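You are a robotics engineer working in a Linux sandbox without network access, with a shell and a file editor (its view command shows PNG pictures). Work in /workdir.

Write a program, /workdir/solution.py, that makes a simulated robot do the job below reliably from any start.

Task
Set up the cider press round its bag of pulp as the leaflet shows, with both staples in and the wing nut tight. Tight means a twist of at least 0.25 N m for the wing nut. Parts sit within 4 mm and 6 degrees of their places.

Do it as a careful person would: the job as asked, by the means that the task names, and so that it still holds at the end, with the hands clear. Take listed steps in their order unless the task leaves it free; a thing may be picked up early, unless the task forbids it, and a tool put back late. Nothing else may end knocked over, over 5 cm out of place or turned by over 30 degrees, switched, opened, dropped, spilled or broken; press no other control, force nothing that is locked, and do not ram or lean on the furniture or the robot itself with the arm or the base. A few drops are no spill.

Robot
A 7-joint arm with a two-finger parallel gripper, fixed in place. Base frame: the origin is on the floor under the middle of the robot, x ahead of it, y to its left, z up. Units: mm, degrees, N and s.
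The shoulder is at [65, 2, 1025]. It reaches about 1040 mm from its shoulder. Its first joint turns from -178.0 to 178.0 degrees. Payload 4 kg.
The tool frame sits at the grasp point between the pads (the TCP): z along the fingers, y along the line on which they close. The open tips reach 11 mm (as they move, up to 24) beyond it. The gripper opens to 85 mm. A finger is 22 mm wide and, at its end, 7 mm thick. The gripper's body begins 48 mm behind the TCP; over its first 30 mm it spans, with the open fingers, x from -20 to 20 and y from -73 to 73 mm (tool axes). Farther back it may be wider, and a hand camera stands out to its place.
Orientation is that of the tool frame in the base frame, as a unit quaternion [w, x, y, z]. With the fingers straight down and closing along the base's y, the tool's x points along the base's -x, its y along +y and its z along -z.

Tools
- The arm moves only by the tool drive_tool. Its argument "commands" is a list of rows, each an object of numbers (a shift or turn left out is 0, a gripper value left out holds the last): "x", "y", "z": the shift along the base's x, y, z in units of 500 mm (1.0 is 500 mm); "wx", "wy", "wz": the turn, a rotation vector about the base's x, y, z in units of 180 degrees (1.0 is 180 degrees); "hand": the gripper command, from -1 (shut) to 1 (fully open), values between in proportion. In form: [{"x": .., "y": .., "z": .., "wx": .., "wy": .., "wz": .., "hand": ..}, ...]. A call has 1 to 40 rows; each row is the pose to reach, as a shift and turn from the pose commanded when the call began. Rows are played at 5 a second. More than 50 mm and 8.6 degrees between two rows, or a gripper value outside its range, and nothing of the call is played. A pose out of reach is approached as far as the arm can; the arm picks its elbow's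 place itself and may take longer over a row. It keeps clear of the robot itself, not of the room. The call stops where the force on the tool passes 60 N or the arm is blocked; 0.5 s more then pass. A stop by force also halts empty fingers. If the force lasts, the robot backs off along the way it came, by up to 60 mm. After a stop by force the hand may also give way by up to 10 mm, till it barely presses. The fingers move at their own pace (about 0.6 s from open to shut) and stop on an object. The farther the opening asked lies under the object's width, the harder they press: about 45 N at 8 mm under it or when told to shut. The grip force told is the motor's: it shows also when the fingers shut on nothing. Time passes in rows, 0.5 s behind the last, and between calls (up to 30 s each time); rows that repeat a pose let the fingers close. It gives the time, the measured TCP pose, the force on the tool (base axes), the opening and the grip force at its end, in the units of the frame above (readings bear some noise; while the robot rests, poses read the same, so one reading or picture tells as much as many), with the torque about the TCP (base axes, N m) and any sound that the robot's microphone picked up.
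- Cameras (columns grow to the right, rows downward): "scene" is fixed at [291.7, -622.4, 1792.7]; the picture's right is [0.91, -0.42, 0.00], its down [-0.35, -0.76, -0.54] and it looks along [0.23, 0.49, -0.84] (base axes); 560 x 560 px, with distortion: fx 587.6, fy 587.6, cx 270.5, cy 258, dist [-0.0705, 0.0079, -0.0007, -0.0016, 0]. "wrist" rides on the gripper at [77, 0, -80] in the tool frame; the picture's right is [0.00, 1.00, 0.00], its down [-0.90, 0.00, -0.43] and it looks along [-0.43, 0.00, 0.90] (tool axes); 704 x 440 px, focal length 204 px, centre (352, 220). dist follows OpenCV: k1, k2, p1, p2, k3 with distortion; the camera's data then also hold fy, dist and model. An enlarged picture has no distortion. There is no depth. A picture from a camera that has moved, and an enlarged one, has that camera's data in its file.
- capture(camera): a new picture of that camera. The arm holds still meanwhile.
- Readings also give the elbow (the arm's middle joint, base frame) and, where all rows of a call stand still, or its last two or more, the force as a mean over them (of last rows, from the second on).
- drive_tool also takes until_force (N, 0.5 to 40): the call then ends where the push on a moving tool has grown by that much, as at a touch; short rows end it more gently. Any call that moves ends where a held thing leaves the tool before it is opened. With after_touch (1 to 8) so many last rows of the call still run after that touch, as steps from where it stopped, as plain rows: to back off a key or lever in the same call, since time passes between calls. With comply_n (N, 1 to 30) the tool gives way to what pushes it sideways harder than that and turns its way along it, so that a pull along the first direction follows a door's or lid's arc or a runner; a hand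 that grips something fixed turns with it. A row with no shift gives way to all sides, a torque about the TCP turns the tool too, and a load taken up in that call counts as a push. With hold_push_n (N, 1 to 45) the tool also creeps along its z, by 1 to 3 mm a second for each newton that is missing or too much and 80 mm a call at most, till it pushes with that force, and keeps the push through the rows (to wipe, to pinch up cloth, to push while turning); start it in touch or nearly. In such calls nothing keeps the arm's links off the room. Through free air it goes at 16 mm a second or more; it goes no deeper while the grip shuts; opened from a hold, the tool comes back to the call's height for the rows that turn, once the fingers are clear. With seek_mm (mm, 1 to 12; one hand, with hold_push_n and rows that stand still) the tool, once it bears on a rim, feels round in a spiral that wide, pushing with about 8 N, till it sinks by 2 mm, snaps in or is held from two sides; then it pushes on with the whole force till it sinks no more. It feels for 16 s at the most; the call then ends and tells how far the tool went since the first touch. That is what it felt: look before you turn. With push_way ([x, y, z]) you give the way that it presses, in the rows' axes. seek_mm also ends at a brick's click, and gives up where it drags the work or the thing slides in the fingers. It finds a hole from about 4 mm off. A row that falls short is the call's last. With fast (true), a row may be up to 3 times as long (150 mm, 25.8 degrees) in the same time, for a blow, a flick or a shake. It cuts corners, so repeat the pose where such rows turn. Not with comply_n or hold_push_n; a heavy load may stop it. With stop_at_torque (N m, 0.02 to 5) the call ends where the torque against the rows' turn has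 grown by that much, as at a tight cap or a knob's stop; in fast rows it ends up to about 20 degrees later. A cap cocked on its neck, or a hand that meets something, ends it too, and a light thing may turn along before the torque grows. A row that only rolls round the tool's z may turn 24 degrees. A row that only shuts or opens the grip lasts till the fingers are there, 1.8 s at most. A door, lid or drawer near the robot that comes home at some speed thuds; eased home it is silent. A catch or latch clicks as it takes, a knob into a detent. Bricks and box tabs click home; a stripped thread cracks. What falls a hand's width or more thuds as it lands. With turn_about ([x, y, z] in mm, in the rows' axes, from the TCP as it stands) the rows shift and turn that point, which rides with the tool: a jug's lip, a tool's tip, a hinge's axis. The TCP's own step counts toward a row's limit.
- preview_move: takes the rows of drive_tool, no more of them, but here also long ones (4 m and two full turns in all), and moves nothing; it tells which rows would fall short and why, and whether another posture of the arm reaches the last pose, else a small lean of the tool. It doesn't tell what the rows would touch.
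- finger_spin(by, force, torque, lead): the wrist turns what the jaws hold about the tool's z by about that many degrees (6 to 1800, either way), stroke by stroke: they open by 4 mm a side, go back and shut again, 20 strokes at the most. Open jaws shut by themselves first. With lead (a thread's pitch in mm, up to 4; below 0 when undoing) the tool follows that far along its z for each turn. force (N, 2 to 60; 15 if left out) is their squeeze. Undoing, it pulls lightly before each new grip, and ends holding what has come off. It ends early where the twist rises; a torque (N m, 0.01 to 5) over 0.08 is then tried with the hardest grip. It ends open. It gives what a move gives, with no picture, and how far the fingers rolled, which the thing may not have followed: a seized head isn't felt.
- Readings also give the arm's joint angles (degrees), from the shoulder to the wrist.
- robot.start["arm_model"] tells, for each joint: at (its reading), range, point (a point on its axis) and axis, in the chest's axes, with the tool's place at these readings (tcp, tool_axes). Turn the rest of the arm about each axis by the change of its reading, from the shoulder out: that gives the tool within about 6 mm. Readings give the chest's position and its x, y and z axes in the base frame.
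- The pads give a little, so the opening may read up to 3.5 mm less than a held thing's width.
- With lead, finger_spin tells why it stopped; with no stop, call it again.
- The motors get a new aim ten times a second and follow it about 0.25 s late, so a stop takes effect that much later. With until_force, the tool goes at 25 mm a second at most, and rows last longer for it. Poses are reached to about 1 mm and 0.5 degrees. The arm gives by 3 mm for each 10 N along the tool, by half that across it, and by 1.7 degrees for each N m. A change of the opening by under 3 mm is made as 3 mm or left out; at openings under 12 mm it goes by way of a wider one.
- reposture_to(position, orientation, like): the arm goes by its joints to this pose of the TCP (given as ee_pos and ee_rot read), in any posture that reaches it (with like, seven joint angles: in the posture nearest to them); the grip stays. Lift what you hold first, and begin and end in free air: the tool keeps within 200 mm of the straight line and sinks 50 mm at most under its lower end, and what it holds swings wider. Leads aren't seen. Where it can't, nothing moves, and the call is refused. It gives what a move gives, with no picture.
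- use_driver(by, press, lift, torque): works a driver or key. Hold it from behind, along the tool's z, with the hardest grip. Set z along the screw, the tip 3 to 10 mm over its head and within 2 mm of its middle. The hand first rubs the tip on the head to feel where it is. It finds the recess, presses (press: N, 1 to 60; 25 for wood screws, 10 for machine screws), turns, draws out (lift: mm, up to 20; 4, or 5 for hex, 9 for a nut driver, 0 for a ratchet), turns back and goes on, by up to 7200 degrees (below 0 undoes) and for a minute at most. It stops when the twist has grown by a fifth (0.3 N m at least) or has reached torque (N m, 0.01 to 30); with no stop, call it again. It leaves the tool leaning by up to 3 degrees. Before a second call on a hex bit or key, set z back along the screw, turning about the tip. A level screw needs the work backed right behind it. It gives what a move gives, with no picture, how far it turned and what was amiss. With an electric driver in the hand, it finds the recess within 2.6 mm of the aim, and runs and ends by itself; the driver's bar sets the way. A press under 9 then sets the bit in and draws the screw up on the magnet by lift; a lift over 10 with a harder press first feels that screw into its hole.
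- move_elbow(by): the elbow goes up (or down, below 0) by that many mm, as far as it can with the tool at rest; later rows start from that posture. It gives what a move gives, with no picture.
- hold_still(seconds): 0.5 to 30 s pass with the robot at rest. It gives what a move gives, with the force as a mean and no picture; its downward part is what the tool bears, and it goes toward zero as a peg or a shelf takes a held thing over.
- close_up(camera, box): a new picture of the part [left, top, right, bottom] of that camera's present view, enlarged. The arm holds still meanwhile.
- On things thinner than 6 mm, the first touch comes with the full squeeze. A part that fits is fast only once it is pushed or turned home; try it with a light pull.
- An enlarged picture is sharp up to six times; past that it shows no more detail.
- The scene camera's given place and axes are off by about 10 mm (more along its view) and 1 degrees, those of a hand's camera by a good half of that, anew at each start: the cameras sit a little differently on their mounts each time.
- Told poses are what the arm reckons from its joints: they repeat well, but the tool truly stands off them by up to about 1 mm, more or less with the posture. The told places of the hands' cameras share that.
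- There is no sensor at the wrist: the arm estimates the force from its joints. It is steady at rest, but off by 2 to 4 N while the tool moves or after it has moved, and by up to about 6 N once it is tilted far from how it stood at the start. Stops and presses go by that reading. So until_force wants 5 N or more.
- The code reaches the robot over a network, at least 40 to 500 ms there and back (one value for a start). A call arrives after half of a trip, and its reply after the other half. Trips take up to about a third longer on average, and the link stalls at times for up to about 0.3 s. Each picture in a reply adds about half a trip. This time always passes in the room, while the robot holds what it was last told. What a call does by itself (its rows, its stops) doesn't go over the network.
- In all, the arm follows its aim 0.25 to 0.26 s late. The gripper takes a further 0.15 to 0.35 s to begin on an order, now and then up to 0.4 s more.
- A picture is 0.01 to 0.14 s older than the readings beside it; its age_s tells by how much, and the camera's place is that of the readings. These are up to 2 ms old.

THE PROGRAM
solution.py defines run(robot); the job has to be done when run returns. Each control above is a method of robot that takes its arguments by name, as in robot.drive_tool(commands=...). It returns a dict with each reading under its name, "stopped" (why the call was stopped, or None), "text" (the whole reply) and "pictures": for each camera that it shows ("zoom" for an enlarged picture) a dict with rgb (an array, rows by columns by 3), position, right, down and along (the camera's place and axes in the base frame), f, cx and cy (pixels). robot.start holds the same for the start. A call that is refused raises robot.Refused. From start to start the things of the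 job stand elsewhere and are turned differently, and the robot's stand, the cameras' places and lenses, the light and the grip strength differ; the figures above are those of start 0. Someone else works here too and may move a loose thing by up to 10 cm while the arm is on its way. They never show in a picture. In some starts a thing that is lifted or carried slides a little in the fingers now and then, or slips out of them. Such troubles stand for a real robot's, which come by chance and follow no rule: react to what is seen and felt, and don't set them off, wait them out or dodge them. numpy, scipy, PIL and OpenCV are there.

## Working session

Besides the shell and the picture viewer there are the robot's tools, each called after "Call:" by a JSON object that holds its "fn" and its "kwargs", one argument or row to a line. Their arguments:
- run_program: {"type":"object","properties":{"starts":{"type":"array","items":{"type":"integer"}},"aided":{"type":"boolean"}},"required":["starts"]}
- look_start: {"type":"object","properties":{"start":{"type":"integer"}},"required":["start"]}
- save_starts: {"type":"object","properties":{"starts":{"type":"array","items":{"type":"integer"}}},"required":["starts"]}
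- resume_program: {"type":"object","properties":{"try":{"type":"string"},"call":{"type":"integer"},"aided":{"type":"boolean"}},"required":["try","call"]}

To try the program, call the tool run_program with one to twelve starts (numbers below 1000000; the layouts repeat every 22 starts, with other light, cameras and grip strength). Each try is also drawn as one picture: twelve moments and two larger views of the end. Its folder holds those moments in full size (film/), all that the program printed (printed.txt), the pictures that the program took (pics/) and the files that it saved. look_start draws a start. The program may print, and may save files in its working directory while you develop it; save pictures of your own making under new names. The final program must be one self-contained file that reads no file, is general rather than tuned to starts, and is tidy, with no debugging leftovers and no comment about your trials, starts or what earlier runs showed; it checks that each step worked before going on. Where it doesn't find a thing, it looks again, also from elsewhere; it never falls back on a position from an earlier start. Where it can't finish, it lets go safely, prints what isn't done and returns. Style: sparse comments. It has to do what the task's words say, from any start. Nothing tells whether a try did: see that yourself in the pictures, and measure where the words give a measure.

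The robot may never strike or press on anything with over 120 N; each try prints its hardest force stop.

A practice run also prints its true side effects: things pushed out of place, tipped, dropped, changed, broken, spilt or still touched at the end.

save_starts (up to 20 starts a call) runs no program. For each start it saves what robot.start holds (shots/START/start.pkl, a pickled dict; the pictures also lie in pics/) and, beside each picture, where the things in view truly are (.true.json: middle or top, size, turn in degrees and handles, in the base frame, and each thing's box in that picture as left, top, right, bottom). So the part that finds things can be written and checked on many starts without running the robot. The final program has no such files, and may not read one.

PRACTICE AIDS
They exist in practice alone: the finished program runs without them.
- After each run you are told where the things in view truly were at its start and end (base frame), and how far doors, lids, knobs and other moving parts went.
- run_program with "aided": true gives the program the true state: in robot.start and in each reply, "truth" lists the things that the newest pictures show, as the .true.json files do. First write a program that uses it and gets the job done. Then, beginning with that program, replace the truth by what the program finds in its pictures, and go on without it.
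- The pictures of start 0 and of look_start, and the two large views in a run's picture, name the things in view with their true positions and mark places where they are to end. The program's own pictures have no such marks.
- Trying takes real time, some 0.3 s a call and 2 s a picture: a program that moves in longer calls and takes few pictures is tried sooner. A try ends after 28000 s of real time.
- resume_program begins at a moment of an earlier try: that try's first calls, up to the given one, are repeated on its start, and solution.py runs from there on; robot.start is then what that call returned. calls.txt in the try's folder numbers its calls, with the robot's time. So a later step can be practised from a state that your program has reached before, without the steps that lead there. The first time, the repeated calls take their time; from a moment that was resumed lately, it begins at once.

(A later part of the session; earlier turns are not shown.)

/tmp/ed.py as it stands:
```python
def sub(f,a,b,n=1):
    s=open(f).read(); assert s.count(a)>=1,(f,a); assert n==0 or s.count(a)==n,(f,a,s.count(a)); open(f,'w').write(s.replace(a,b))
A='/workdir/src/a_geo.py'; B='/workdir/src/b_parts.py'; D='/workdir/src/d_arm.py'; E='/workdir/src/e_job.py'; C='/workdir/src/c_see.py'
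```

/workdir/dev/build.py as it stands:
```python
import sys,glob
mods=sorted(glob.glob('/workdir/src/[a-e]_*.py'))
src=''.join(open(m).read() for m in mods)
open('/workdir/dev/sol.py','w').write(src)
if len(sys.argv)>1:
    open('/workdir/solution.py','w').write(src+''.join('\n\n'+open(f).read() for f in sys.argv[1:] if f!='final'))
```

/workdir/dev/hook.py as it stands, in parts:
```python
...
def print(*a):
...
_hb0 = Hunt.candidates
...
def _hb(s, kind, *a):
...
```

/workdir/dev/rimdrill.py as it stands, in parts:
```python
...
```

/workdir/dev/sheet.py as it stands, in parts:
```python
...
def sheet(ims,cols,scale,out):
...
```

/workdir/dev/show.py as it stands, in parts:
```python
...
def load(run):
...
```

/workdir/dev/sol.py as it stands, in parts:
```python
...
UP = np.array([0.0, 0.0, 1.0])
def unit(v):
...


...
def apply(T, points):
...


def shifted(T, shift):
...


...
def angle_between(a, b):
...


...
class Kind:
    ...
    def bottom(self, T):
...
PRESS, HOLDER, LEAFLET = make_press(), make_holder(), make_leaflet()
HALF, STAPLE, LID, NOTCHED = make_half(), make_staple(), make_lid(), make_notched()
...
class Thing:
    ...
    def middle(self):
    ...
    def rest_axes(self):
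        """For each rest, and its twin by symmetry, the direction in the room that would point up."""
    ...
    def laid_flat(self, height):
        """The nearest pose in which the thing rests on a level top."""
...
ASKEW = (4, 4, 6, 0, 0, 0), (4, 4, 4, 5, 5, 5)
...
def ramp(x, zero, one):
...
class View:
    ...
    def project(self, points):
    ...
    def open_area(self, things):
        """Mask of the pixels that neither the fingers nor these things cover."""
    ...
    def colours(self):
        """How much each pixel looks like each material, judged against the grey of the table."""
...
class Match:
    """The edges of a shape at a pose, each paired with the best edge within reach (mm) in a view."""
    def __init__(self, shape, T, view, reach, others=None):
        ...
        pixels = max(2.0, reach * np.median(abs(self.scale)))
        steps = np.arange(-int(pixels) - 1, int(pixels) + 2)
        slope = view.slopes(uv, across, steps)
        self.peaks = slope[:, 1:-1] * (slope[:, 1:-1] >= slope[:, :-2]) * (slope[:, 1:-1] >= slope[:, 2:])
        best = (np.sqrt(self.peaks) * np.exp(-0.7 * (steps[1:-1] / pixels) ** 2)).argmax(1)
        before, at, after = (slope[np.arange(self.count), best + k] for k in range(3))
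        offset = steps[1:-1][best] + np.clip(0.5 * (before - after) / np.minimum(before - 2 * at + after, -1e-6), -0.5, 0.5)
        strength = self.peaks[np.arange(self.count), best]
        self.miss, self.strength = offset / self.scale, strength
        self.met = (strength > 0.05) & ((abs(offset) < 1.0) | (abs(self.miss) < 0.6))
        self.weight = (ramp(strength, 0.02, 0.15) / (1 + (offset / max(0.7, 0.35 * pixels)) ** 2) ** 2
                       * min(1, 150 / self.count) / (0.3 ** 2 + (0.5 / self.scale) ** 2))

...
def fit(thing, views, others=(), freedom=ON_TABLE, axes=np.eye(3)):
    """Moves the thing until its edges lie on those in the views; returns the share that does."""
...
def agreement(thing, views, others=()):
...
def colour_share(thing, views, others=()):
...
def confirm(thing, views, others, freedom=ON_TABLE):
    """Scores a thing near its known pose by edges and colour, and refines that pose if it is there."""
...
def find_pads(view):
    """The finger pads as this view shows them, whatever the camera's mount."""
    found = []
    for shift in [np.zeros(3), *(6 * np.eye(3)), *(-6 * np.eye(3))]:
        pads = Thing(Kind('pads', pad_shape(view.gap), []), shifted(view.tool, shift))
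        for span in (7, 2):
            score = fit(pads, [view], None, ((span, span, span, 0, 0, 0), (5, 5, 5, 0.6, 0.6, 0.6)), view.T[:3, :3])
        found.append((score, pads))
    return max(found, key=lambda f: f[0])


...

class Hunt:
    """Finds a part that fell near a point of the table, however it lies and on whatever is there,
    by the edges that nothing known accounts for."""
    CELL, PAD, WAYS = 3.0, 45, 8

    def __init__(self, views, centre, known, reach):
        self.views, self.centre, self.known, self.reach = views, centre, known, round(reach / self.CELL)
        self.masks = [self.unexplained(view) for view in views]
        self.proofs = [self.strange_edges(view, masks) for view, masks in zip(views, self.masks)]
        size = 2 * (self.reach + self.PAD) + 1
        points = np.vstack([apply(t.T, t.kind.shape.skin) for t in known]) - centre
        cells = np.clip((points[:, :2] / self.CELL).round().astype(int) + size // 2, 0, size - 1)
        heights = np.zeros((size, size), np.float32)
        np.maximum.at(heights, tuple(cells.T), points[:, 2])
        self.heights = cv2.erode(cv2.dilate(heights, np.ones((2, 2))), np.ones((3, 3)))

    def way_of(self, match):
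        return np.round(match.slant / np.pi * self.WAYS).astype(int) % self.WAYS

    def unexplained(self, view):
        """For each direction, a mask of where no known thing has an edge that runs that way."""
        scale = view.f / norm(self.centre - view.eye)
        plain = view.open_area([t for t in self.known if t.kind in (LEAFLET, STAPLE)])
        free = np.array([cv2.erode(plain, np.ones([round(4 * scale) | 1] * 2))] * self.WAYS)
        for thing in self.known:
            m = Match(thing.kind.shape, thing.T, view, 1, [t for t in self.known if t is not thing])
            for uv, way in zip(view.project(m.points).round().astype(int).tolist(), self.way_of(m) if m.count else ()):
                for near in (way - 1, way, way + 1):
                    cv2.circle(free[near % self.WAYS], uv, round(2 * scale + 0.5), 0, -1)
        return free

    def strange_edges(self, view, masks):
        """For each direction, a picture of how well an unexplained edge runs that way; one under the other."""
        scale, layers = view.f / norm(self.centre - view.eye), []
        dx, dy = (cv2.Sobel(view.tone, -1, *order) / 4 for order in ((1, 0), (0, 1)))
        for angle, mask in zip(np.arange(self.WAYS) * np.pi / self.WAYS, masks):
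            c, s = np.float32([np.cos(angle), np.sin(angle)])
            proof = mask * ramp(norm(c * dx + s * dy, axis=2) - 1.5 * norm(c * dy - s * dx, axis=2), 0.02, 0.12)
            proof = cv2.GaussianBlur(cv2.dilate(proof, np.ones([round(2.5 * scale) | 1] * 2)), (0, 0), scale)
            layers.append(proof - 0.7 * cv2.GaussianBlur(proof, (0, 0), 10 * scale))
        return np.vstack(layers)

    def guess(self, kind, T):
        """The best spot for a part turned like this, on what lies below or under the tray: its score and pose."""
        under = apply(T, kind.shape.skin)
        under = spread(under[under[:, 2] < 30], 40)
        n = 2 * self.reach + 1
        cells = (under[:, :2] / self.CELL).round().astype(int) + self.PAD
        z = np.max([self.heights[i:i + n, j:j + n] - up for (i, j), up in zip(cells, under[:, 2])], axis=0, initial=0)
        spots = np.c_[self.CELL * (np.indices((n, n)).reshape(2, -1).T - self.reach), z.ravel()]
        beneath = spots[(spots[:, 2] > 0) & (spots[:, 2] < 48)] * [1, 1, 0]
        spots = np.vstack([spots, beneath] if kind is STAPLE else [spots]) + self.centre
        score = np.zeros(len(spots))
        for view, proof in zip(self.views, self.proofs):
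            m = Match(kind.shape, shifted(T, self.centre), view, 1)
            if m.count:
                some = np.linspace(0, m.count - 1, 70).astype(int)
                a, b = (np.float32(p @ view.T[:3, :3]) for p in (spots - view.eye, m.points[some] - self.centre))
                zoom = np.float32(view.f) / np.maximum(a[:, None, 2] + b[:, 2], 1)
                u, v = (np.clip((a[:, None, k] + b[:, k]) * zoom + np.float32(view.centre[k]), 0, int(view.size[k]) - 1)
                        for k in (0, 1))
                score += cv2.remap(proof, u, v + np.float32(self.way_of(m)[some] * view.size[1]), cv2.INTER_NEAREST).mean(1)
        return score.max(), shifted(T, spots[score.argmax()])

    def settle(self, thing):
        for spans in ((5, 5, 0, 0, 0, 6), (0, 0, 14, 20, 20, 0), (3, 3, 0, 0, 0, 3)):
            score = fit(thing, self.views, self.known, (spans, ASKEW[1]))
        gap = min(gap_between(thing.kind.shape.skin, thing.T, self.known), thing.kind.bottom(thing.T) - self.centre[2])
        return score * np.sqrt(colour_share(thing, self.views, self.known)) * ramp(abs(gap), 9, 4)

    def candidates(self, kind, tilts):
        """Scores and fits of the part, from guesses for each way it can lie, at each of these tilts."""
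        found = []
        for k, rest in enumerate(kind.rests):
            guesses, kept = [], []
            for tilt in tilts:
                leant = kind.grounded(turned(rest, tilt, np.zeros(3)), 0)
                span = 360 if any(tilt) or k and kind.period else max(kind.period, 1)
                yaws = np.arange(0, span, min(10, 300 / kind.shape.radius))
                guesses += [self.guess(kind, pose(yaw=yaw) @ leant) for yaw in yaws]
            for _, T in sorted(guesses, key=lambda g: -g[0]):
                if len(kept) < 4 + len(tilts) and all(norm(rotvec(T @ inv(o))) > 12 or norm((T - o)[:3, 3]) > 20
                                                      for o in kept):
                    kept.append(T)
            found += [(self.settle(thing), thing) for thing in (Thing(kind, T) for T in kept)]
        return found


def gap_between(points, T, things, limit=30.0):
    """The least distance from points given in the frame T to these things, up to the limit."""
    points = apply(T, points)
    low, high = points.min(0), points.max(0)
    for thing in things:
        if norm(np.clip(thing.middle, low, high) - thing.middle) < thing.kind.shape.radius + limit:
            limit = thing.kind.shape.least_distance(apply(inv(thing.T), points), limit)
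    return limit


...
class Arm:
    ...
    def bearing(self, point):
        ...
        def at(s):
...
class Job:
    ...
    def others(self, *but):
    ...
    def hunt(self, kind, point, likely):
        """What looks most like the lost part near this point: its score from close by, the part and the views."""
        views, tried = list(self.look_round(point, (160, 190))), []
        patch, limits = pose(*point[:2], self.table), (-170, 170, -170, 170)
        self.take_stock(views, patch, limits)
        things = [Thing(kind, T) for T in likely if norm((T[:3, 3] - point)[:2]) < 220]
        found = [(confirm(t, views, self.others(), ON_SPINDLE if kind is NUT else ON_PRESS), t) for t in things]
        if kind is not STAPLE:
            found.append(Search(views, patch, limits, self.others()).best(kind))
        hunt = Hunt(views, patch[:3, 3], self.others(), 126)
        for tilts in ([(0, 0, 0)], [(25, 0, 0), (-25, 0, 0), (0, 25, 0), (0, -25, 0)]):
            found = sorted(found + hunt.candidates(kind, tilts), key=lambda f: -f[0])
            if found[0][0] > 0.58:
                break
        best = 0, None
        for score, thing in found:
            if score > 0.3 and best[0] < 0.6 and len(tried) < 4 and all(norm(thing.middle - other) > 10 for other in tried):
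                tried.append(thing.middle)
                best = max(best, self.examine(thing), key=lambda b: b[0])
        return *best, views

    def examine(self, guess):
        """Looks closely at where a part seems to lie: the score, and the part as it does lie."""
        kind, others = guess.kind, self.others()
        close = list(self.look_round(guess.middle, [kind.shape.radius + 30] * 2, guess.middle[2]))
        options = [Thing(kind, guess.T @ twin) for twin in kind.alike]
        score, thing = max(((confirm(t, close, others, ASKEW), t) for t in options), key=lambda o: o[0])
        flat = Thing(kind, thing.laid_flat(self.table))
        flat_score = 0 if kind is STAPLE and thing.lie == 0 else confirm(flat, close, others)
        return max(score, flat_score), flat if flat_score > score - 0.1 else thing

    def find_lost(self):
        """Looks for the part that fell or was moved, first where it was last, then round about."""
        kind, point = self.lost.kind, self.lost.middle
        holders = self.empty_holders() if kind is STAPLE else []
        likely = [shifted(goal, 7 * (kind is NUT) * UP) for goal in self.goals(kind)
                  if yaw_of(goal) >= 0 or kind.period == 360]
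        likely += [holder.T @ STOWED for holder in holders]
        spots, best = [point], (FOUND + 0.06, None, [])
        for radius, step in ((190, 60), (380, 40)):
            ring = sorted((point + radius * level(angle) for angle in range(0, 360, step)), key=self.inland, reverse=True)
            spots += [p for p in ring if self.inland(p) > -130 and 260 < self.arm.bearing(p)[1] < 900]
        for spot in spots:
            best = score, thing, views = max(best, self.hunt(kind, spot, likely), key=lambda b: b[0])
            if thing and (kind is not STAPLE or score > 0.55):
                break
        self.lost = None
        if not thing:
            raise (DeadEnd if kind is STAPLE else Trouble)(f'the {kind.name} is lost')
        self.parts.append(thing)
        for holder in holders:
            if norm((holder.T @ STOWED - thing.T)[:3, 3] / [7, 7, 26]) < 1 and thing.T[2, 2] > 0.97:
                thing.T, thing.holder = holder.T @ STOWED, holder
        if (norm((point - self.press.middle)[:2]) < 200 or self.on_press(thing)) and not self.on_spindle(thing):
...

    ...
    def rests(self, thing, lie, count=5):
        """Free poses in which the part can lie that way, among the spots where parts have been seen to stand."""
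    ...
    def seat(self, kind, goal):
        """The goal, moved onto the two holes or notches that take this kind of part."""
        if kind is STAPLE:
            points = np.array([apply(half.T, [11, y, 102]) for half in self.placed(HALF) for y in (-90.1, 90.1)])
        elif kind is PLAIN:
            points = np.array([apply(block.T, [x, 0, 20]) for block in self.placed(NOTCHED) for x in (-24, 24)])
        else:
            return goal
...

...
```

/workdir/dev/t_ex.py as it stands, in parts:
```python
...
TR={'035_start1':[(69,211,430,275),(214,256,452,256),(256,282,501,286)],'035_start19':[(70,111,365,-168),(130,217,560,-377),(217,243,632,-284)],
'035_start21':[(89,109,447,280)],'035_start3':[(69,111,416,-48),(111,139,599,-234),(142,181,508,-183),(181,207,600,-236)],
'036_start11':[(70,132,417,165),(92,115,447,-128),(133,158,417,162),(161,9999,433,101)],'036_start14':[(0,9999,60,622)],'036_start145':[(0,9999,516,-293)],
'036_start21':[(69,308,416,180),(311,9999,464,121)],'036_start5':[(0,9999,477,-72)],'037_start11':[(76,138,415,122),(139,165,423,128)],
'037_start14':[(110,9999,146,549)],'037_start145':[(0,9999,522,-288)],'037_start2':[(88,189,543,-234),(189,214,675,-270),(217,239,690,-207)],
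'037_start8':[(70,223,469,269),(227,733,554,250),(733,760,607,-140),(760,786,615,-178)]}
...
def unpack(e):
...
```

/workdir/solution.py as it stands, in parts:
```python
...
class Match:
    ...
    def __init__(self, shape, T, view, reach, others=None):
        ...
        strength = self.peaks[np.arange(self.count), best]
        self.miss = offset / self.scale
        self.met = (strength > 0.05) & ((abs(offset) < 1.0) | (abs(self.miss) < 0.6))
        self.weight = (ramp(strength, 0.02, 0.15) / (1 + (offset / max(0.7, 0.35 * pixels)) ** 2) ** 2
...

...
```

```bash
cd /workdir; cat > /tmp/e6.py <<'EOF'
exec(open('/tmp/ed.py').read())
sub(C, "        self.miss, self.strength = offset / self.scale, strength\n", "        self.miss = offset / self.scale\n")
sub(C, '''    def settle(self, thing):
        for spans in ((5, 5, 0, 0, 0, 6), (0, 0, 14, 20, 20, 0), (3, 3, 0, 0, 0, 3)):
            score = fit(thing, self.views, self.known, (spans, ASKEW[1]))
        gap = min(gap_between(thing.kind.shape.skin, thing.T, self.known), thing.kind.bottom(thing.T) - self.centre[2])
        return score * np.sqrt(colour_share(thing, self.views, self.known)) * ramp(abs(gap), 9, 4)
''','''    def strange_share(self, thing):
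        """The share of the thing's edges that are seen and unexplained; hidden and explained ones count half against it."""
        met, count = 0, 10
        for view, masks in zip(self.views, self.masks):
            count += Match(thing.kind.shape, thing.T, view, 1).count / 2
            if (m := Match(thing.kind.shape, thing.T, view, 1, self.known)).count:
                u, v = view.project(m.points).round().astype(int).T
                strange = masks[self.way_of(m), v, u] > 0
                met, count = met + (strange & m.met).sum(), count + strange.sum() / 2
        return met / count

    def rate(self, thing):
        """Scores a pose by edges, by colour, and by whether the thing rests on something there."""
        share = self.strange_share(thing) if thing.kind is STAPLE else agreement(thing, self.views, self.known)
        gap = min(gap_between(thing.kind.shape.skin, thing.T, self.known), thing.kind.bottom(thing.T) - self.centre[2])
        return share * np.sqrt(colour_share(thing, self.views, self.known)) * ramp(abs(gap), 9, 4)

    def settle(self, thing):
        for spans in ((5, 5, 0, 0, 0, 6), (0, 0, 14, 20, 20, 0), (3, 3, 0, 0, 0, 3)):
            fit(thing, self.views, self.known, (spans, ASKEW[1]))
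        return self.rate(thing)
''')
sub(C, '''            found += [(self.settle(thing), thing) for thing in (Thing(kind, T) for T in kept)]
        return found
''','''            found += [(self.settle(thing), thing) for thing in (Thing(kind, T) for T in kept)]
        return found

    def ranked(self, kind, found):
        """Adds level and, unless one convinces, leaning candidates to those found so far; the best come first."""
        for tilts in ([(0, 0, 0)], [(25, 0, 0), (-25, 0, 0), (0, 25, 0), (0, -25, 0)]):
            found = sorted(found + self.candidates(kind, tilts), key=lambda f: -f[0])
            if found[0][0] > 0.58:
                break
        return found
''')
sub(E, '''        hunt = Hunt(views, patch[:3, 3], self.others(), 126)
        for tilts in ([(0, 0, 0)], [(25, 0, 0), (-25, 0, 0), (0, 25, 0), (0, -25, 0)]):
            found = sorted(found + hunt.candidates(kind, tilts), key=lambda f: -f[0])
            if found[0][0] > 0.58:
                break
        best = 0, None
        for score, thing in found:
''','''        best = 0, None
        for score, thing in Hunt(views, patch[:3, 3], self.others(), 126).ranked(kind, found):
''')
sub(E, "self.examine(thing), key", "self.examine(thing, thing in things), key")
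sub(E, "    def examine(self, guess):", "    def examine(self, guess, seated):")
sub(E, '''        options = [Thing(kind, guess.T @ twin) for twin in kind.alike]
''','''        if kind is STAPLE:
            return (confirm(guess, close, others, ASKEW) - 0.05, guess) if seated else self.examine_steel(guess, close)
        options = [Thing(kind, guess.T @ twin) for twin in kind.alike]
''')
sub(E, '''        flat_score = 0 if kind is STAPLE and thing.lie == 0 else confirm(flat, close, others)
        return max(score, flat_score), flat if flat_score > score - 0.1 else thing
''','''        flat_score = confirm(flat, close, others)
        return max(score, flat_score), flat if flat_score > score - 0.1 else thing

    def examine_steel(self, guess, close):
        """A staple has no colour to go by, so every way of lying is tried again in the close views."""
        hunt = Hunt(close, np.append(guess.middle[:2], self.table), self.others(), 36)
        fit(guess, close, hunt.known, ASKEW)
        score, thing = hunt.ranked(STAPLE, [(hunt.rate(guess), guess)])[0]
        flat = Thing(STAPLE, thing.laid_flat(self.table))
        fit(flat, close, hunt.known)
        flat_score = hunt.rate(flat) if thing.lie else 0
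        return max(score, flat_score), flat if flat_score > score - 0.06 else thing
''')
sub(E, "and 260 < self.arm.bearing(p)[1] < 900", "and 280 < self.arm.bearing(p)[1] < 900")
sub(E, "kind is not STAPLE or score > 0.55", "kind is not STAPLE or score > 0.53")
EOF
python3 /tmp/e6.py; cd dev; python3 build.py; cat > t_ex5.py <<'EOF'
from t_ex import *
TR['037_start11'][0]=(76,138,410,100); TR['036_start8']=[(0,9999,450,176)]
D=pickle.load(open('/tmp/ex.pkl','rb')); part=int(sys.argv[1])
R={r[0]:r for r in pickle.load(open('/tmp/exs0.pkl','rb'))+pickle.load(open('/tmp/exs1.pkl','rb'))}
np.set_printoptions(suppress=True)
for i in [12,524,140,302,364,367,693,733,728,679,343,325,286,80,444,116,488,452,388,52,560,356][part::2]:
    views,known=unpack(D[i]); j=Job.__new__(Job); j.press=known[0]; j.fixtures=known[1:]; j.parts=[]
    g=Thing(STAPLE,STAPLE.rests[0].copy()); g.T=shifted(g.T,D[i][3]-g.middle); t=time.time()
    s,x=j.examine_steel(g,views)
    print(i,D[i][0],R[i][4],round(s,2),x.middle.round(),x.lie,round(float(angle_between(max(x.rest_axes()[x.lie],key=lambda a:a[2]),UP))),round(time.time()-t),flush=True)
EOF
export OMP_NUM_THREADS=1; (python3 t_ex5.py 0 & python3 t_ex5.py 1; wait) 2>&1 | sort -k3,3 -k4,4
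```

```text
356 036_start21 False 0.11 [824. 371. 768.] 2 21 12
560 037_start7 False 0.22 [718. 121. 758.] 2 12 12
444 037_start11 False 0.35 [505.  66. 882.] 2 28 18
388 036_start8 False 0.42 [381.  85. 755.] 2 8 12
52 035_start14 False 0.42 [416. 498. 897.] 3 9 17
452 037_start11 False 0.43 [648.  51. 895.] 2 21 18
116 035_start21 False 0.47 [462. 111. 896.] 2 30 17
80 035_start14 False 0.48 [420. 493. 897.] 3 9 17
488 037_start145 False 0.59 [425. -71. 766.] 3 19 12
325 036_start21 True 0.42 [448. 111. 790.] 1 20 17
343 036_start21 True 0.43 [447. 109. 809.] 3 2 16
140 035_start3 True 0.51 [ 502. -187.  760.] 0 38 13
364 036_start5 True 0.53 [478. -72. 789.] 2 7 16
367 036_start5 True 0.53 [484. -64. 773.] 0 3 16
733 037_start8 True 0.55 [547. 247. 760.] 3 42 14
286 036_start145 True 0.56 [ 517. -293.  756.] 2 0 12
679 037_start8 True 0.56 [546. 247. 758.] 3 37 14
693 037_start8 True 0.57 [546. 247. 758.] 3 37 14
728 037_start8 True 0.57 [547. 247. 759.] 3 41 14
302 036_start21 True 0.6 [416. 181. 754.] 1 28 15
12 035_start1 True 0.75 [428. 304. 744.] 1 0 13
524 037_start2 True 0.79 [ 538. -251.  744.] 1 0 13
```

```bash
cd /workdir/dev; cat > t_ex6.py <<'EOF'
from t_ex import *
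D=pickle.load(open('/tmp/ex.pkl','rb')); part=int(sys.argv[1])
R=pickle.load(open(f'/tmp/exs{part}.pkl','rb'))
fn=lambda s,m,st,f,c,n,g:(m&f).sum()/((n+f.sum())/2+10)*c**.5*g
for r in R:
    c=max(r[5],key=lambda c:fn(c[0],*c[4])); s=fn(c[0],*c[4])
    if s<0.38: continue
    views,known=unpack(D[r[0]]); h=Hunt(views,np.r_[r[3][:2],known[0].T[2,3]],known,30); T=c[1]
    along=max(min(h.strange_share(Thing(STAPLE,shifted(T,far*unit(T[:3,k]*[1,1,0])))) for far in (30,-30)) for k in (0,2))
    print('T' if r[4] else 'P',round(along/s,2),round(s,2),r[0],c[2].round(),c[3])
EOF
export OMP_NUM_THREADS=1; (python3 t_ex6.py 0 & python3 t_ex6.py 1; wait) > /tmp/o.txt 2>&1; grep ^T /tmp/o.txt | sort -k2,2 -r | head -6;  grep ^P /tmp/o.txt | sort -k2,2 -r
```

```text
T 0.74 0.53 367 [484. -64. 773.] 0
T 0.66 0.53 364 [478. -72. 789.] 2
T 0.56 0.61 363 [478. -72. 788.] 2
T 0.51 0.55 675 [472. 273. 753.] 2
T 0.5 0.6 191 [434.  99. 755.] 2
T 0.46 0.56 677 [471. 273. 756.] 2
P 1.04 0.45 488 [425. -93. 769.] 0
P 0.93 0.39 256 [329. 368. 878.] 1
P 0.85 0.39 344 [482. 111. 905.] 2
P 0.83 0.38 464 [578. 113. 860.] 2
P 0.8 0.41 84 [425. 462. 892.] 2
P 0.77 0.4 64 [369. 510. 866.] 1
P 0.76 0.46 116 [461. 100. 887.] 0
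P 0.76 0.43 452 [648.  51. 895.] 2
P 0.74 0.39 416 [648.  51. 895.] 2
P 0.72 0.39 220 [363. 503. 874.] 3
P 0.72 0.38 496 [676. -70. 876.] 2
P 0.67 0.41 56 [422. 493. 889.] 2
P 0.63 0.46 444 [482.  53. 903.] 3
P 0.63 0.41 468 [648.  38. 899.] 0
P 0.57 0.48 80 [420. 493. 897.] 3
P 0.56 0.42 52 [416. 498. 897.] 3
P 0.53 0.41 40 [419. 495. 895.] 3
P 0.52 0.41 36 [290. 498. 788.] 2
P 0.52 0.38 456 [648.  37. 894.] 0
P 0.51 0.41 8 [596.  42. 891.] 0
P 0.38 0.4 160 [452.  96. 774.] 3
P 0.13 0.42 388 [381.  85. 755.] 2
```

```bash
cd /workdir; cat > /tmp/e7.py <<'EOF'
exec(open('/tmp/ed.py').read())
sub(C, '''    def strange_share(self, thing):
        """The share of the thing's edges that are seen and unexplained; hidden and explained ones count half against it."""
        met, count = 0, 10
        for view, masks in zip(self.views, self.masks):
            count += Match(thing.kind.shape, thing.T, view, 1).count / 2
            if (m := Match(thing.kind.shape, thing.T, view, 1, self.known)).count:
''','''    def strange_share(self, T):
        """The share of a staple's edges that are seen and unexplained; hidden and explained ones count half against it."""
        met, count = 0, 10
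        for view, masks in zip(self.views, self.masks):
            count += Match(STAPLE.shape, T, view, 1).count / 2
            if (m := Match(STAPLE.shape, T, view, 1, self.known)).count:
''')
sub(C, '''    def rate(self, thing):
''','''    def own_share(self, T):
        """The same, but nothing where the edges run on to both sides, as along the table's edge."""
        if (share := self.strange_share(T)) < 0.3:
            return share
        ways = unit(T[:3, ::2][:, :2].T * [1, 1, 0] + 1e-6)
        beyond = max(min(self.strange_share(shifted(T, far * way)) for far in (30, -30)) for way in ways)
        return share * ramp(beyond / share, 1, 0.75)

    def rate(self, thing):
''')
sub(C, "self.strange_share(thing) if", "self.own_share(thing.T) if")
sub(C, "unit(T[:3, ::2][:, :2].T * [1, 1, 0] + 1e-6)", "[unit(axis * [1, 1, 0] + 1e-6) for axis in (T[:3, 0], T[:3, 2])]")
EOF
python3 /tmp/e7.py; cd dev; python3 build.py; sed -i 's/for i in \[12,.*\]\[part/for i in [488,364,367,693,286,80,116,256][part/' t_ex5.py; export OMP_NUM_THREADS=1; (python3 t_ex5.py 0 & python3 t_ex5.py 1; wait) 2>&1 | sort -k3,3 -k4,4; grep -n "Hunt.candidates\|_hb" hook.py | cut -c1-80; python3 build.py hook.py rimdrill.py
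```

```text
256 036_start14 False 0.39 [329. 368. 878.] 1 13 17
116 035_start21 False 0.47 [462. 111. 896.] 2 30 17
80 035_start14 False 0.48 [420. 493. 897.] 3 9 17
488 037_start145 False 0.55 [425. -73. 756.] 2 0 13
364 036_start5 True 0.53 [478. -72. 789.] 2 7 16
367 036_start5 True 0.53 [484. -64. 773.] 0 3 15
286 036_start145 True 0.56 [ 517. -293.  756.] 2 0 12
693 037_start8 True 0.57 [546. 247. 758.] 3 37 14
46:_hb0 = Hunt.candidates
49:def _hb(s, kind, *a):
50:    t = _tm.process_time(); r = _hb0(s, kind, *a)
52:Hunt.candidates = _hb
```

```bash
cd /workdir/dev; cat > t_ex7.py <<'EOF'
from t_ex import *
D=pickle.load(open('/tmp/ex.pkl','rb')); i=488
views,known=unpack(D[i]); j=Job.__new__(Job); j.press=known[0]; j.fixtures=known[1:]; j.parts=[]
g=Thing(STAPLE,STAPLE.rests[0].copy()); g.T=shifted(g.T,D[i][3]-g.middle)
s,x=j.examine_steel(g,views); h=Hunt(views,np.r_[D[i][3][:2],j.table],known,30)
print(s,h.strange_share(x.T),[round(h.strange_share(shifted(x.T,f*x.T[:3,2])),2) for f in (-45,-30,-15,-8,8,15,30,45)],colour_share(x,views,known))
ims=[]
for v in views:
    im=v.rgb.copy(); m=Match(STAPLE.shape,x.T,v,1.0,known)
    for uv,met in zip(v.project(m.points),m.met): cv2.circle(im,tuple(int(round(a)) for a in uv),1,(0,255,0) if met else (255,0,255),-1)
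    ims.append(im[:,132:572].copy())
sheet(ims,3,.75,'/tmp/s.png')
EOF
python3 t_ex7.py
```

```text
0.5549385559268114 0.5486284289276808 [np.float64(0.2), np.float64(0.29), np.float64(0.46), np.float64(0.51), np.float64(0.5), np.float64(0.43), np.float64(0.27), np.float64(0.16)] 0.8443052
```

View /tmp/s.png

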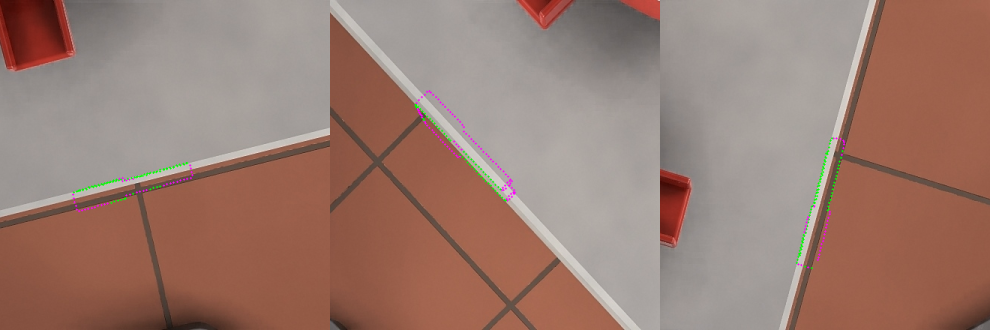

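```bash
cd /workdir; python3 - <<'EOF'
s=open('src/c_see.py').read()
a=s.index('class Hunt:'); b=s.index('def gap_between')
new='''class Hunt:
    """Finds a part that fell near a point of the table, however it lies and on whatever is there,
    by the edges that nothing known accounts for."""
    CELL, PAD, WAYS = 3.0, 45, 8

    def __init__(self, kind, views, centre, known, reach):
        self.kind, self.views, self.centre, self.known, self.reach = kind, views, centre, known, round(reach / self.CELL)
        self.masks = [self.unexplained(view) for view in views]
        self.proofs = [self.strange_edges(view, masks) for view, masks in zip(views, self.masks)]
        size = 2 * (self.reach + self.PAD) + 1
        points = np.vstack([apply(t.T, t.kind.shape.skin) for t in known]) - centre
        cells = np.clip((points[:, :2] / self.CELL).round().astype(int) + size // 2, 0, size - 1)
        heights = np.zeros((size, size), np.float32)
        np.maximum.at(heights, tuple(cells.T), points[:, 2])
        self.heights = cv2.erode(cv2.dilate(heights, np.ones((2, 2))), np.ones((3, 3)))

    def way_of(self, match):
        return np.round(match.slant / np.pi * self.WAYS).astype(int) % self.WAYS

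    def unexplained(self, view):
        """For each direction, a mask of where no known thing has an edge that runs that way."""
        def square(width):
            return np.ones([round(width * scale) | 1] * 2)

        scale = view.f / norm(self.centre - view.eye)
        free = view.open_area([t for t in self.known if t.kind in (LEAFLET, STAPLE)])
        if self.kind is STAPLE:
            floor = cv2.erode(view.open_area(self.known) & (view.colours['steel'] < 0.8), square(14))
            free = cv2.erode(free, square(4)) & (cv2.dilate(floor, square(28)) == 0)
        free = np.array([free] * self.WAYS)
        for thing in self.known:
            m = Match(thing.kind.shape, thing.T, view, 1, [t for t in self.known if t is not thing])
            for uv, way in zip(view.project(m.points).round().astype(int).tolist(), self.way_of(m) if m.count else ()):
                for near in (way - 1, way, way + 1):
                    cv2.circle(free[near % self.WAYS], uv, round(2 * scale + 0.5), 0, -1)
        return free

'''
old=s[a:b]
rest=old[old.index('    def strange_edges'):]
i=rest.index('    def own_share'); k=rest.index('    def rate')
rest=rest[:i]+rest[k:]
for x,y in [("def guess(self, kind, T):","def guess(self, T):"),("under = apply(T, kind.shape.skin)","under = apply(T, self.kind.shape.skin)"),
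 ("if kind is STAPLE else [spots]","if self.kind is STAPLE else [spots]"),("m = Match(kind.shape, shifted","m = Match(self.kind.shape, shifted"),
 ("self.own_share(thing.T) if thing.kind is STAPLE","self.strange_share(thing.T) if self.kind is STAPLE"),
 ("def candidates(self, kind, tilts):","def candidates(self, tilts):"),("        found = []\n","        kind, found = self.kind, []\n"),
 ("self.guess(kind, pose","self.guess(pose"),("def ranked(self, kind, found):","def ranked(self, found):"),("self.candidates(kind, tilts)","self.candidates(tilts)"),
 ("a staple's edges","the part's edges"),("Match(STAPLE.shape","Match(self.kind.shape")]:
    assert x in rest,x; rest=rest.replace(x,y)
open('src/c_see.py','w').write(s[:a]+new+rest+s[b:])
exec(open('/tmp/ed.py').read())
sub(E,"Hunt(views, patch[:3, 3], self.others(), 126).ranked(kind, found)","Hunt(kind, views, patch[:3, 3], self.others(), 126).ranked(found)")
sub(E,"Hunt(close, np","Hunt(STAPLE, close, np")
sub(E,"hunt.ranked(STAPLE, [","hunt.ranked([")
h=open('dev/hook.py').read()
h=h.replace("def _hb(s, kind, *a):\n    t = _tm.process_time(); r = _hb0(s, kind, *a)","def _hb(s, *a):\n    kind = s.kind; t = _tm.process_time(); r = _hb0(s, *a)")
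open('dev/hook.py','w').write(h)
EOF
cd dev; python3 build.py; sed -i 's/for i in \[488,.*\]\[part/for i in [488,364,367,693,286,80,388,256,12,524,140,302,191,396][part/' t_ex5.py; export OMP_NUM_THREADS=1; (python3 t_ex5.py 0 & python3 t_ex5.py 1; wait) 2>&1 | sort -k3,3 -k4,4; python3 build.py hook.py rimdrill.py; awk 'length>125' sol.py | wc -l
```

```text
388 036_start8 False 0.16 [428.  63. 794.] 3 26 14
488 037_start145 False 0.17 [480. -53. 810.] 3 39 13
256 036_start14 False 0.39 [329. 368. 878.] 1 13 16
80 035_start14 False 0.48 [420. 493. 897.] 3 9 15
140 035_start3 True 0.51 [ 502. -187.  760.] 0 38 13
364 036_start5 True 0.53 [478. -72. 789.] 2 7 16
367 036_start5 True 0.53 [484. -64. 773.] 0 3 15
286 036_start145 True 0.56 [ 517. -293.  756.] 2 0 12
693 037_start8 True 0.57 [546. 247. 758.] 3 37 13
191 036_start11 True 0.6 [434.  99. 755.] 2 0 6
302 036_start21 True 0.6 [416. 181. 754.] 1 28 14
396 037_start11 True 0.71 [406.  98. 742.] 1 4 13
12 035_start1 True 0.75 [428. 304. 744.] 1 0 12
524 037_start2 True 0.79 [ 538. -251.  744.] 1 0 13
0
```

```bash
cd /workdir/dev; cat > t_ex7.py <<'EOF'
from t_ex import *
D=pickle.load(open('/tmp/ex.pkl','rb')); i=int(sys.argv[1])
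views,known=unpack(D[i]); h=Hunt(STAPLE,views,np.r_[D[i][3][:2]+[10,10],known[0].T[2,3]],known,36)
f=h.ranked([]); print([(round(float(s),2),x.middle.round(),x.lie) for s,x in f[:5]])
ims=[]; x=f[0][1]
for v in views:
    im=v.rgb.copy(); m=Match(STAPLE.shape,x.T,v,1.0,known)
    for uv,met in zip(v.project(m.points),m.met): cv2.circle(im,tuple(int(round(a)) for a in uv),1,(0,255,0) if met else (255,0,255),-1)
    ims.append(im[:,132:572].copy())
sheet(ims,3,.75,'/tmp/s.png')
EOF
python3 t_ex7.py 140
```

```text
[(0.63, array([ 508., -185.,  746.]), 1), (0.54, array([ 500., -191.,  762.]), 3), (0.54, array([ 500., -191.,  762.]), 3), (0.5, array([ 502., -187.,  759.]), 0), (0.5, array([ 502., -190.,  760.]), 3)]
```

View /tmp/s.png

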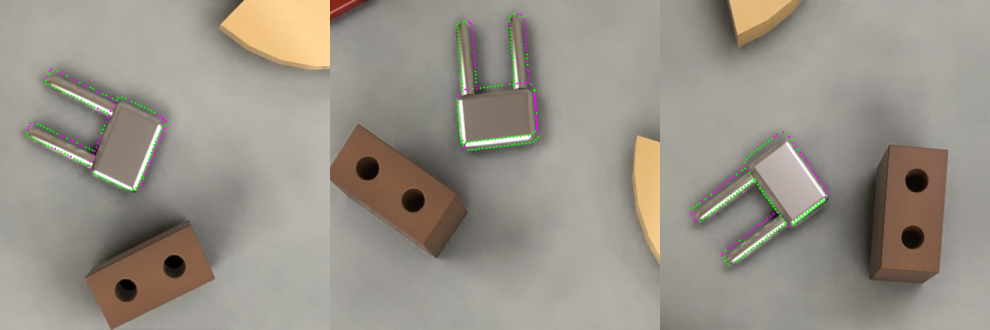

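Call:
{"fn": "run_program", "kwargs": {
  "starts": [145,14,4,9,16,20]
}}

```text
start 145: the program ran to its end; ended at 859 s after 244 calls; force stops 0; side effects: none; picture: runs/038_start145/film.png
truly, at the start (base frame, mm): basket half middle [707.0, -194.0, 791.0], turned -72.0 degrees; locking staple middle [497.0, -230.0, 772.0], turned -90.0 degrees; half lid middle [547.0, -342.0, 757.0], turned -77.0 degrees; notched block middle [532.0, 245.0, 753.0], turned 129.0 degrees; plain block middle [642.0, 280.0, 752.0], turned -95.0 degrees; basket half middle [705.0, 62.0, 791.0], turned 59.0 degrees; locking staple middle [497.0, 130.0, 772.0], turned -90.0 degrees; half lid middle [566.0, -499.0, 757.0], turned 167.0 degrees; notched block middle [538.0, 374.0, 753.0], turned -7.0 degrees; plain block middle [719.0, 214.0, 752.0], turned -46.0 degrees; pressure plate middle [743.0, -337.0, 751.0], turned -121.0 degrees; wing nut middle [798.0, -519.0, 758.0], turned 146.0 degrees
truly, at the end (base frame, mm): basket half middle [616.0, -90.0, 823.0], turned -90.0 degrees; locking staple middle [547.0, 24.0, 788.0], turned -41.0 degrees; half lid middle [547.0, -342.0, 757.0], turned -77.0 degrees; notched block middle [532.0, 245.0, 753.0], turned 129.0 degrees; plain block middle [642.0, 280.0, 752.0], turned -95.0 degrees; basket half middle [617.0, -9.0, 823.0], turned 90.0 degrees; locking staple middle [497.0, 130.0, 772.0], turned -90.0 degrees; half lid middle [566.0, -499.0, 757.0], turned 167.0 degrees; notched block middle [538.0, 374.0, 753.0], turned -7.0 degrees; plain block middle [719.0, 214.0, 752.0], turned -46.0 degrees; pressure plate middle [743.0, -337.0, 751.0], turned -121.0 degrees; wing nut middle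 [798.0, -519.0, 758.0], turned 146.0 degrees; leaflet middle [931.0, 147.0, 873.0], turned -92.0 degrees
#70 staple left the fingers; #242 staple is lost; #244 Stopped: the staple is lost. Not fitted: staple, [3 troubles]

start 14: the program ran to its end; ended at 592 s after 212 calls; force stops 0; side effects: none; picture: runs/038_start14/film.png
truly, at the start (base frame, mm): basket half middle [632.0, 485.0, 791.0], turned 26.0 degrees; locking staple middle [408.0, 224.0, 772.0], turned -45.0 degrees; half lid middle [542.0, 224.0, 757.0], turned -75.0 degrees; notched block middle [373.0, 597.0, 753.0], turned -115.0 degrees; plain block middle [90.0, 479.0, 752.0], turned 134.0 degrees; basket half middle [59.0, 698.0, 791.0], turned -152.0 degrees; locking staple middle [153.0, 479.0, 772.0], turned -45.0 degrees; half lid middle [590.0, 50.0, 757.0], turned -86.0 degrees; notched block middle [202.0, 808.0, 753.0], turned 156.0 degrees; plain block middle [214.0, 554.0, 752.0], turned -64.0 degrees; pressure plate middle [653.0, 290.0, 751.0], turned 136.0 degrees; wing nut middle [694.0, 148.0, 758.0], turned -15.0 degrees
truly, at the end (base frame, mm): basket half middle [393.0, 406.0, 823.0], turned -45.0 degrees; locking staple middle [301.0, 371.0, 870.0], turned 135.0 degrees; half lid middle [542.0, 224.0, 757.0], turned -75.0 degrees; notched block middle [373.0, 597.0, 753.0], turned -115.0 degrees; plain block middle [90.0, 479.0, 752.0], turned 134.0 degrees; basket half middle [335.0, 463.0, 823.0], turned 135.0 degrees; locking staple middle [428.0, 498.0, 870.0], turned -45.0 degrees; half lid middle [590.0, 50.0, 757.0], turned -86.0 degrees; plain block middle [213.0, 554.0, 752.0], turned -65.0 degrees; pressure plate middle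 [653.0, 290.0, 751.0], turned 136.0 degrees; wing nut middle [694.0, 148.0, 758.0], turned -15.0 degrees; leaflet middle [400.0, 831.0, 873.0], turned -45.0 degrees
#69 staple left the fingers; #137 staple left the fingers; #162 staple left the fingers [3 troubles]

start 4: the program ran to its end; ended at 746 s after 251 calls; force stops 0; side effects: none; picture: runs/038_start4/film.png
truly, at the start (base frame, mm): basket half middle [542.0, -236.0, 791.0], turned 88.0 degrees; locking staple middle [397.0, -230.0, 772.0], turned -90.0 degrees; half lid middle [549.0, -347.0, 757.0], turned -104.0 degrees; notched block middle [463.0, 338.0, 753.0], turned -85.0 degrees; plain block middle [385.0, 275.0, 752.0], turned -104.0 degrees; basket half middle [564.0, 162.0, 791.0], turned 99.0 degrees; locking staple middle [397.0, 130.0, 772.0], turned -90.0 degrees; half lid middle [453.0, -513.0, 757.0], turned 82.0 degrees; notched block middle [653.0, 345.0, 753.0], turned -176.0 degrees; plain block middle [359.0, -19.0, 752.0], turned -84.0 degrees; pressure plate middle [699.0, -324.0, 751.0], turned -105.0 degrees; wing nut middle [598.0, -490.0, 758.0], turned 45.0 degrees
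truly, at the end (base frame, mm): basket half middle [516.0, -91.0, 823.0], turned -90.0 degrees; locking staple middle [605.0, -50.0, 870.0], turned -89.0 degrees; half lid middle [549.0, -348.0, 757.0], turned -103.0 degrees; notched block middle [463.0, 338.0, 753.0], turned -85.0 degrees; plain block middle [385.0, 275.0, 752.0], turned -104.0 degrees; basket half middle [515.0, -10.0, 823.0], turned 90.0 degrees; locking staple middle [426.0, -50.0, 870.0], turned 92.0 degrees; half lid middle [453.0, -513.0, 757.0], turned 82.0 degrees; notched block middle [653.0, 345.0, 753.0], turned -176.0 degrees; plain block middle [359.0, -19.0, 752.0], turned -84.0 degrees; pressure plate middle [699.0, -324.0, 751.0], turned -105.0 degrees; wing nut middle [598.0, -490.0, 758.0], turned 45.0 degrees; leaflet middle [852.0, 200.0, 873.0], turned -99.0 degrees
#70 staple left the fingers; #202 staple left the fingers [2 troubles]

start 9: the program ran to its end; ended at 1355 s after 417 calls; force stops 0; side effects: none; picture: runs/038_start9/film.png
truly, at the start (base frame, mm): basket half middle [730.0, -129.0, 791.0], turned 57.0 degrees; locking staple middle [497.0, -180.0, 772.0], turned -90.0 degrees; half lid middle [598.0, -295.0, 757.0], turned -82.0 degrees; notched block middle [533.0, 389.0, 753.0], turned -148.0 degrees; plain block middle [751.0, 357.0, 752.0], turned -61.0 degrees; basket half middle [662.0, 164.0, 791.0], turned 83.0 degrees; locking staple middle [497.0, 180.0, 772.0], turned -90.0 degrees; half lid middle [522.0, -420.0, 757.0], turned -78.0 degrees; notched block middle [570.0, 286.0, 753.0], turned -156.0 degrees; plain block middle [678.0, 330.0, 752.0], turned -92.0 degrees; pressure plate middle [562.0, -517.0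, 751.0], turned -83.0 degrees; wing nut middle [829.0, -276.0, 758.0], turned -134.0 degrees
truly, at the end (base frame, mm): basket half middle [615.0, -40.0, 823.0], turned -90.0 degrees; locking staple middle [525.0, 0.0, 870.0], turned 90.0 degrees; half lid middle [598.0, -295.0, 757.0], turned -82.0 degrees; notched block middle [533.0, 389.0, 753.0], turned -148.0 degrees; plain block middle [751.0, 357.0, 752.0], turned -61.0 degrees; basket half middle [615.0, 40.0, 823.0], turned 90.0 degrees; locking staple middle [553.0, 168.0, 744.0], turned 152.0 degrees; half lid middle [522.0, -420.0, 757.0], turned -78.0 degrees; notched block middle [570.0, 286.0, 753.0], turned -156.0 degrees; plain block middle [678.0, 330.0, 752.0], turned -92.0 degrees; pressure plate middle [562.0, -517.0, 751.0], turned -83.0 degrees; wing nut middle [829.0, -276.0, 758.0], turned -134.0 degrees; leaflet middle [943.0, 265.0, 873.0], turned -95.0 degrees
#70 staple left the fingers; #118 fingers met something by the staple; #143 staple is not where it was; #167 staple is not where it was; #186 staple is not where it was; #211 staple is not where it was; #414 staple left the fingers; #417 Stopped: the staple left the fingers. Not fitted [15 troubles]

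start 16: the program ran to its end; ended at 435 s after 158 calls; force stops 0; side effects: none; picture: runs/038_start16/film.png
truly, at the start (base frame, mm): basket half middle [772.0, -137.0, 791.0], turned -67.0 degrees; locking staple middle [447.0, -130.0, 772.0], turned -90.0 degrees; half lid middle [513.0, -229.0, 757.0], turned -90.0 degrees; notched block middle [440.0, 360.0, 753.0], turned -97.0 degrees; plain block middle [702.0, 439.0, 752.0], turned -24.0 degrees; basket half middle [669.0, 173.0, 791.0], turned 50.0 degrees; locking staple middle [447.0, 230.0, 772.0], turned -90.0 degrees; half lid middle [461.0, -438.0, 757.0], turned 10.0 degrees; notched block middle [550.0, 396.0, 753.0], turned 150.0 degrees; plain block middle [600.0, 296.0, 752.0], turned 177.0 degrees; pressure plate middle [662.0, -405.0, 751.0], turned 55.0 degrees; wing nut middle [594.0, -109.0, 758.0], turned -93.0 degrees
truly, at the end (base frame, mm): basket half middle [566.0, 8.0, 823.0], turned -90.0 degrees; locking staple middle [476.0, 49.0, 870.0], turned 89.0 degrees; half lid middle [513.0, -229.0, 757.0], turned -90.0 degrees; notched block middle [440.0, 360.0, 753.0], turned -97.0 degrees; plain block middle [702.0, 439.0, 752.0], turned -24.0 degrees; basket half middle [566.0, 90.0, 823.0], turned 90.0 degrees; locking staple middle [656.0, 49.0, 870.0], turned 89.0 degrees; half lid middle [461.0, -438.0, 757.0], turned 10.0 degrees; notched block middle [550.0, 396.0, 753.0], turned 150.0 degrees; plain block middle [600.0, 296.0, 752.0], turned 177.0 degrees; pressure plate middle [662.0, -405.0, 751.0], turned 55.0 degrees; wing nut middle [594.0, -109.0, 758.0], turned -93.0 degrees; leaflet middle [913.0, 288.0, 873.0], turned -94.0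 degrees
#69 staple left the fingers; #111 staple left the fingers [2 troubles]

start 20: the program ran to its end; ended at 652 s after 218 calls; force stops 0; side effects: none; picture: runs/038_start20/film.png
truly, at the start (base frame, mm): basket half middle [633.0, -164.0, 791.0], turned -49.0 degrees; locking staple middle [447.0, -180.0, 772.0], turned -90.0 degrees; half lid middle [446.0, -258.0, 757.0], turned -94.0 degrees; notched block middle [443.0, 339.0, 753.0], turned 80.0 degrees; plain block middle [420.0, 50.0, 752.0], turned 85.0 degrees; basket half middle [657.0, 172.0, 791.0], turned 90.0 degrees; locking staple middle [447.0, 180.0, 772.0], turned -90.0 degrees; half lid middle [508.0, -402.0, 757.0], turned 0.0 degrees; notched block middle [525.0, 282.0, 753.0], turned -54.0 degrees; plain block middle [634.0, 451.0, 752.0], turned -95.0 degrees; pressure plate middle [623.0, -441.0, 751.0], turned -19.0 degrees; wing nut middle [802.0, -330.0, 758.0], turned -121.0 degrees
truly, at the end (base frame, mm): basket half middle [565.0, -40.0, 823.0], turned -90.0 degrees; locking staple middle [655.0, 0.0, 870.0], turned -90.0 degrees; half lid middle [446.0, -258.0, 757.0], turned -94.0 degrees; notched block middle [443.0, 339.0, 753.0], turned 80.0 degrees; plain block middle [420.0, 50.0, 752.0], turned 85.0 degrees; basket half middle [565.0, 40.0, 823.0], turned 90.0 degrees; locking staple middle [475.0, -1.0, 870.0], turned -90.0 degrees; half lid middle [508.0, -402.0, 757.0], turned 0.0 degrees; notched block middle [525.0, 282.0, 753.0], turned -54.0 degrees; plain block middle [634.0, 451.0, 752.0], turned -95.0 degrees; pressure plate middle [623.0, -441.0, 751.0], turned -19.0 degrees; wing nut middle [802.0, -330.0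, 758.0], turned -121.0 degrees; leaflet middle [945.0, 189.0, 873.0], turned -99.0 degrees
#70 staple left the fingers; #139 staple left the fingers [2 troubles]
```

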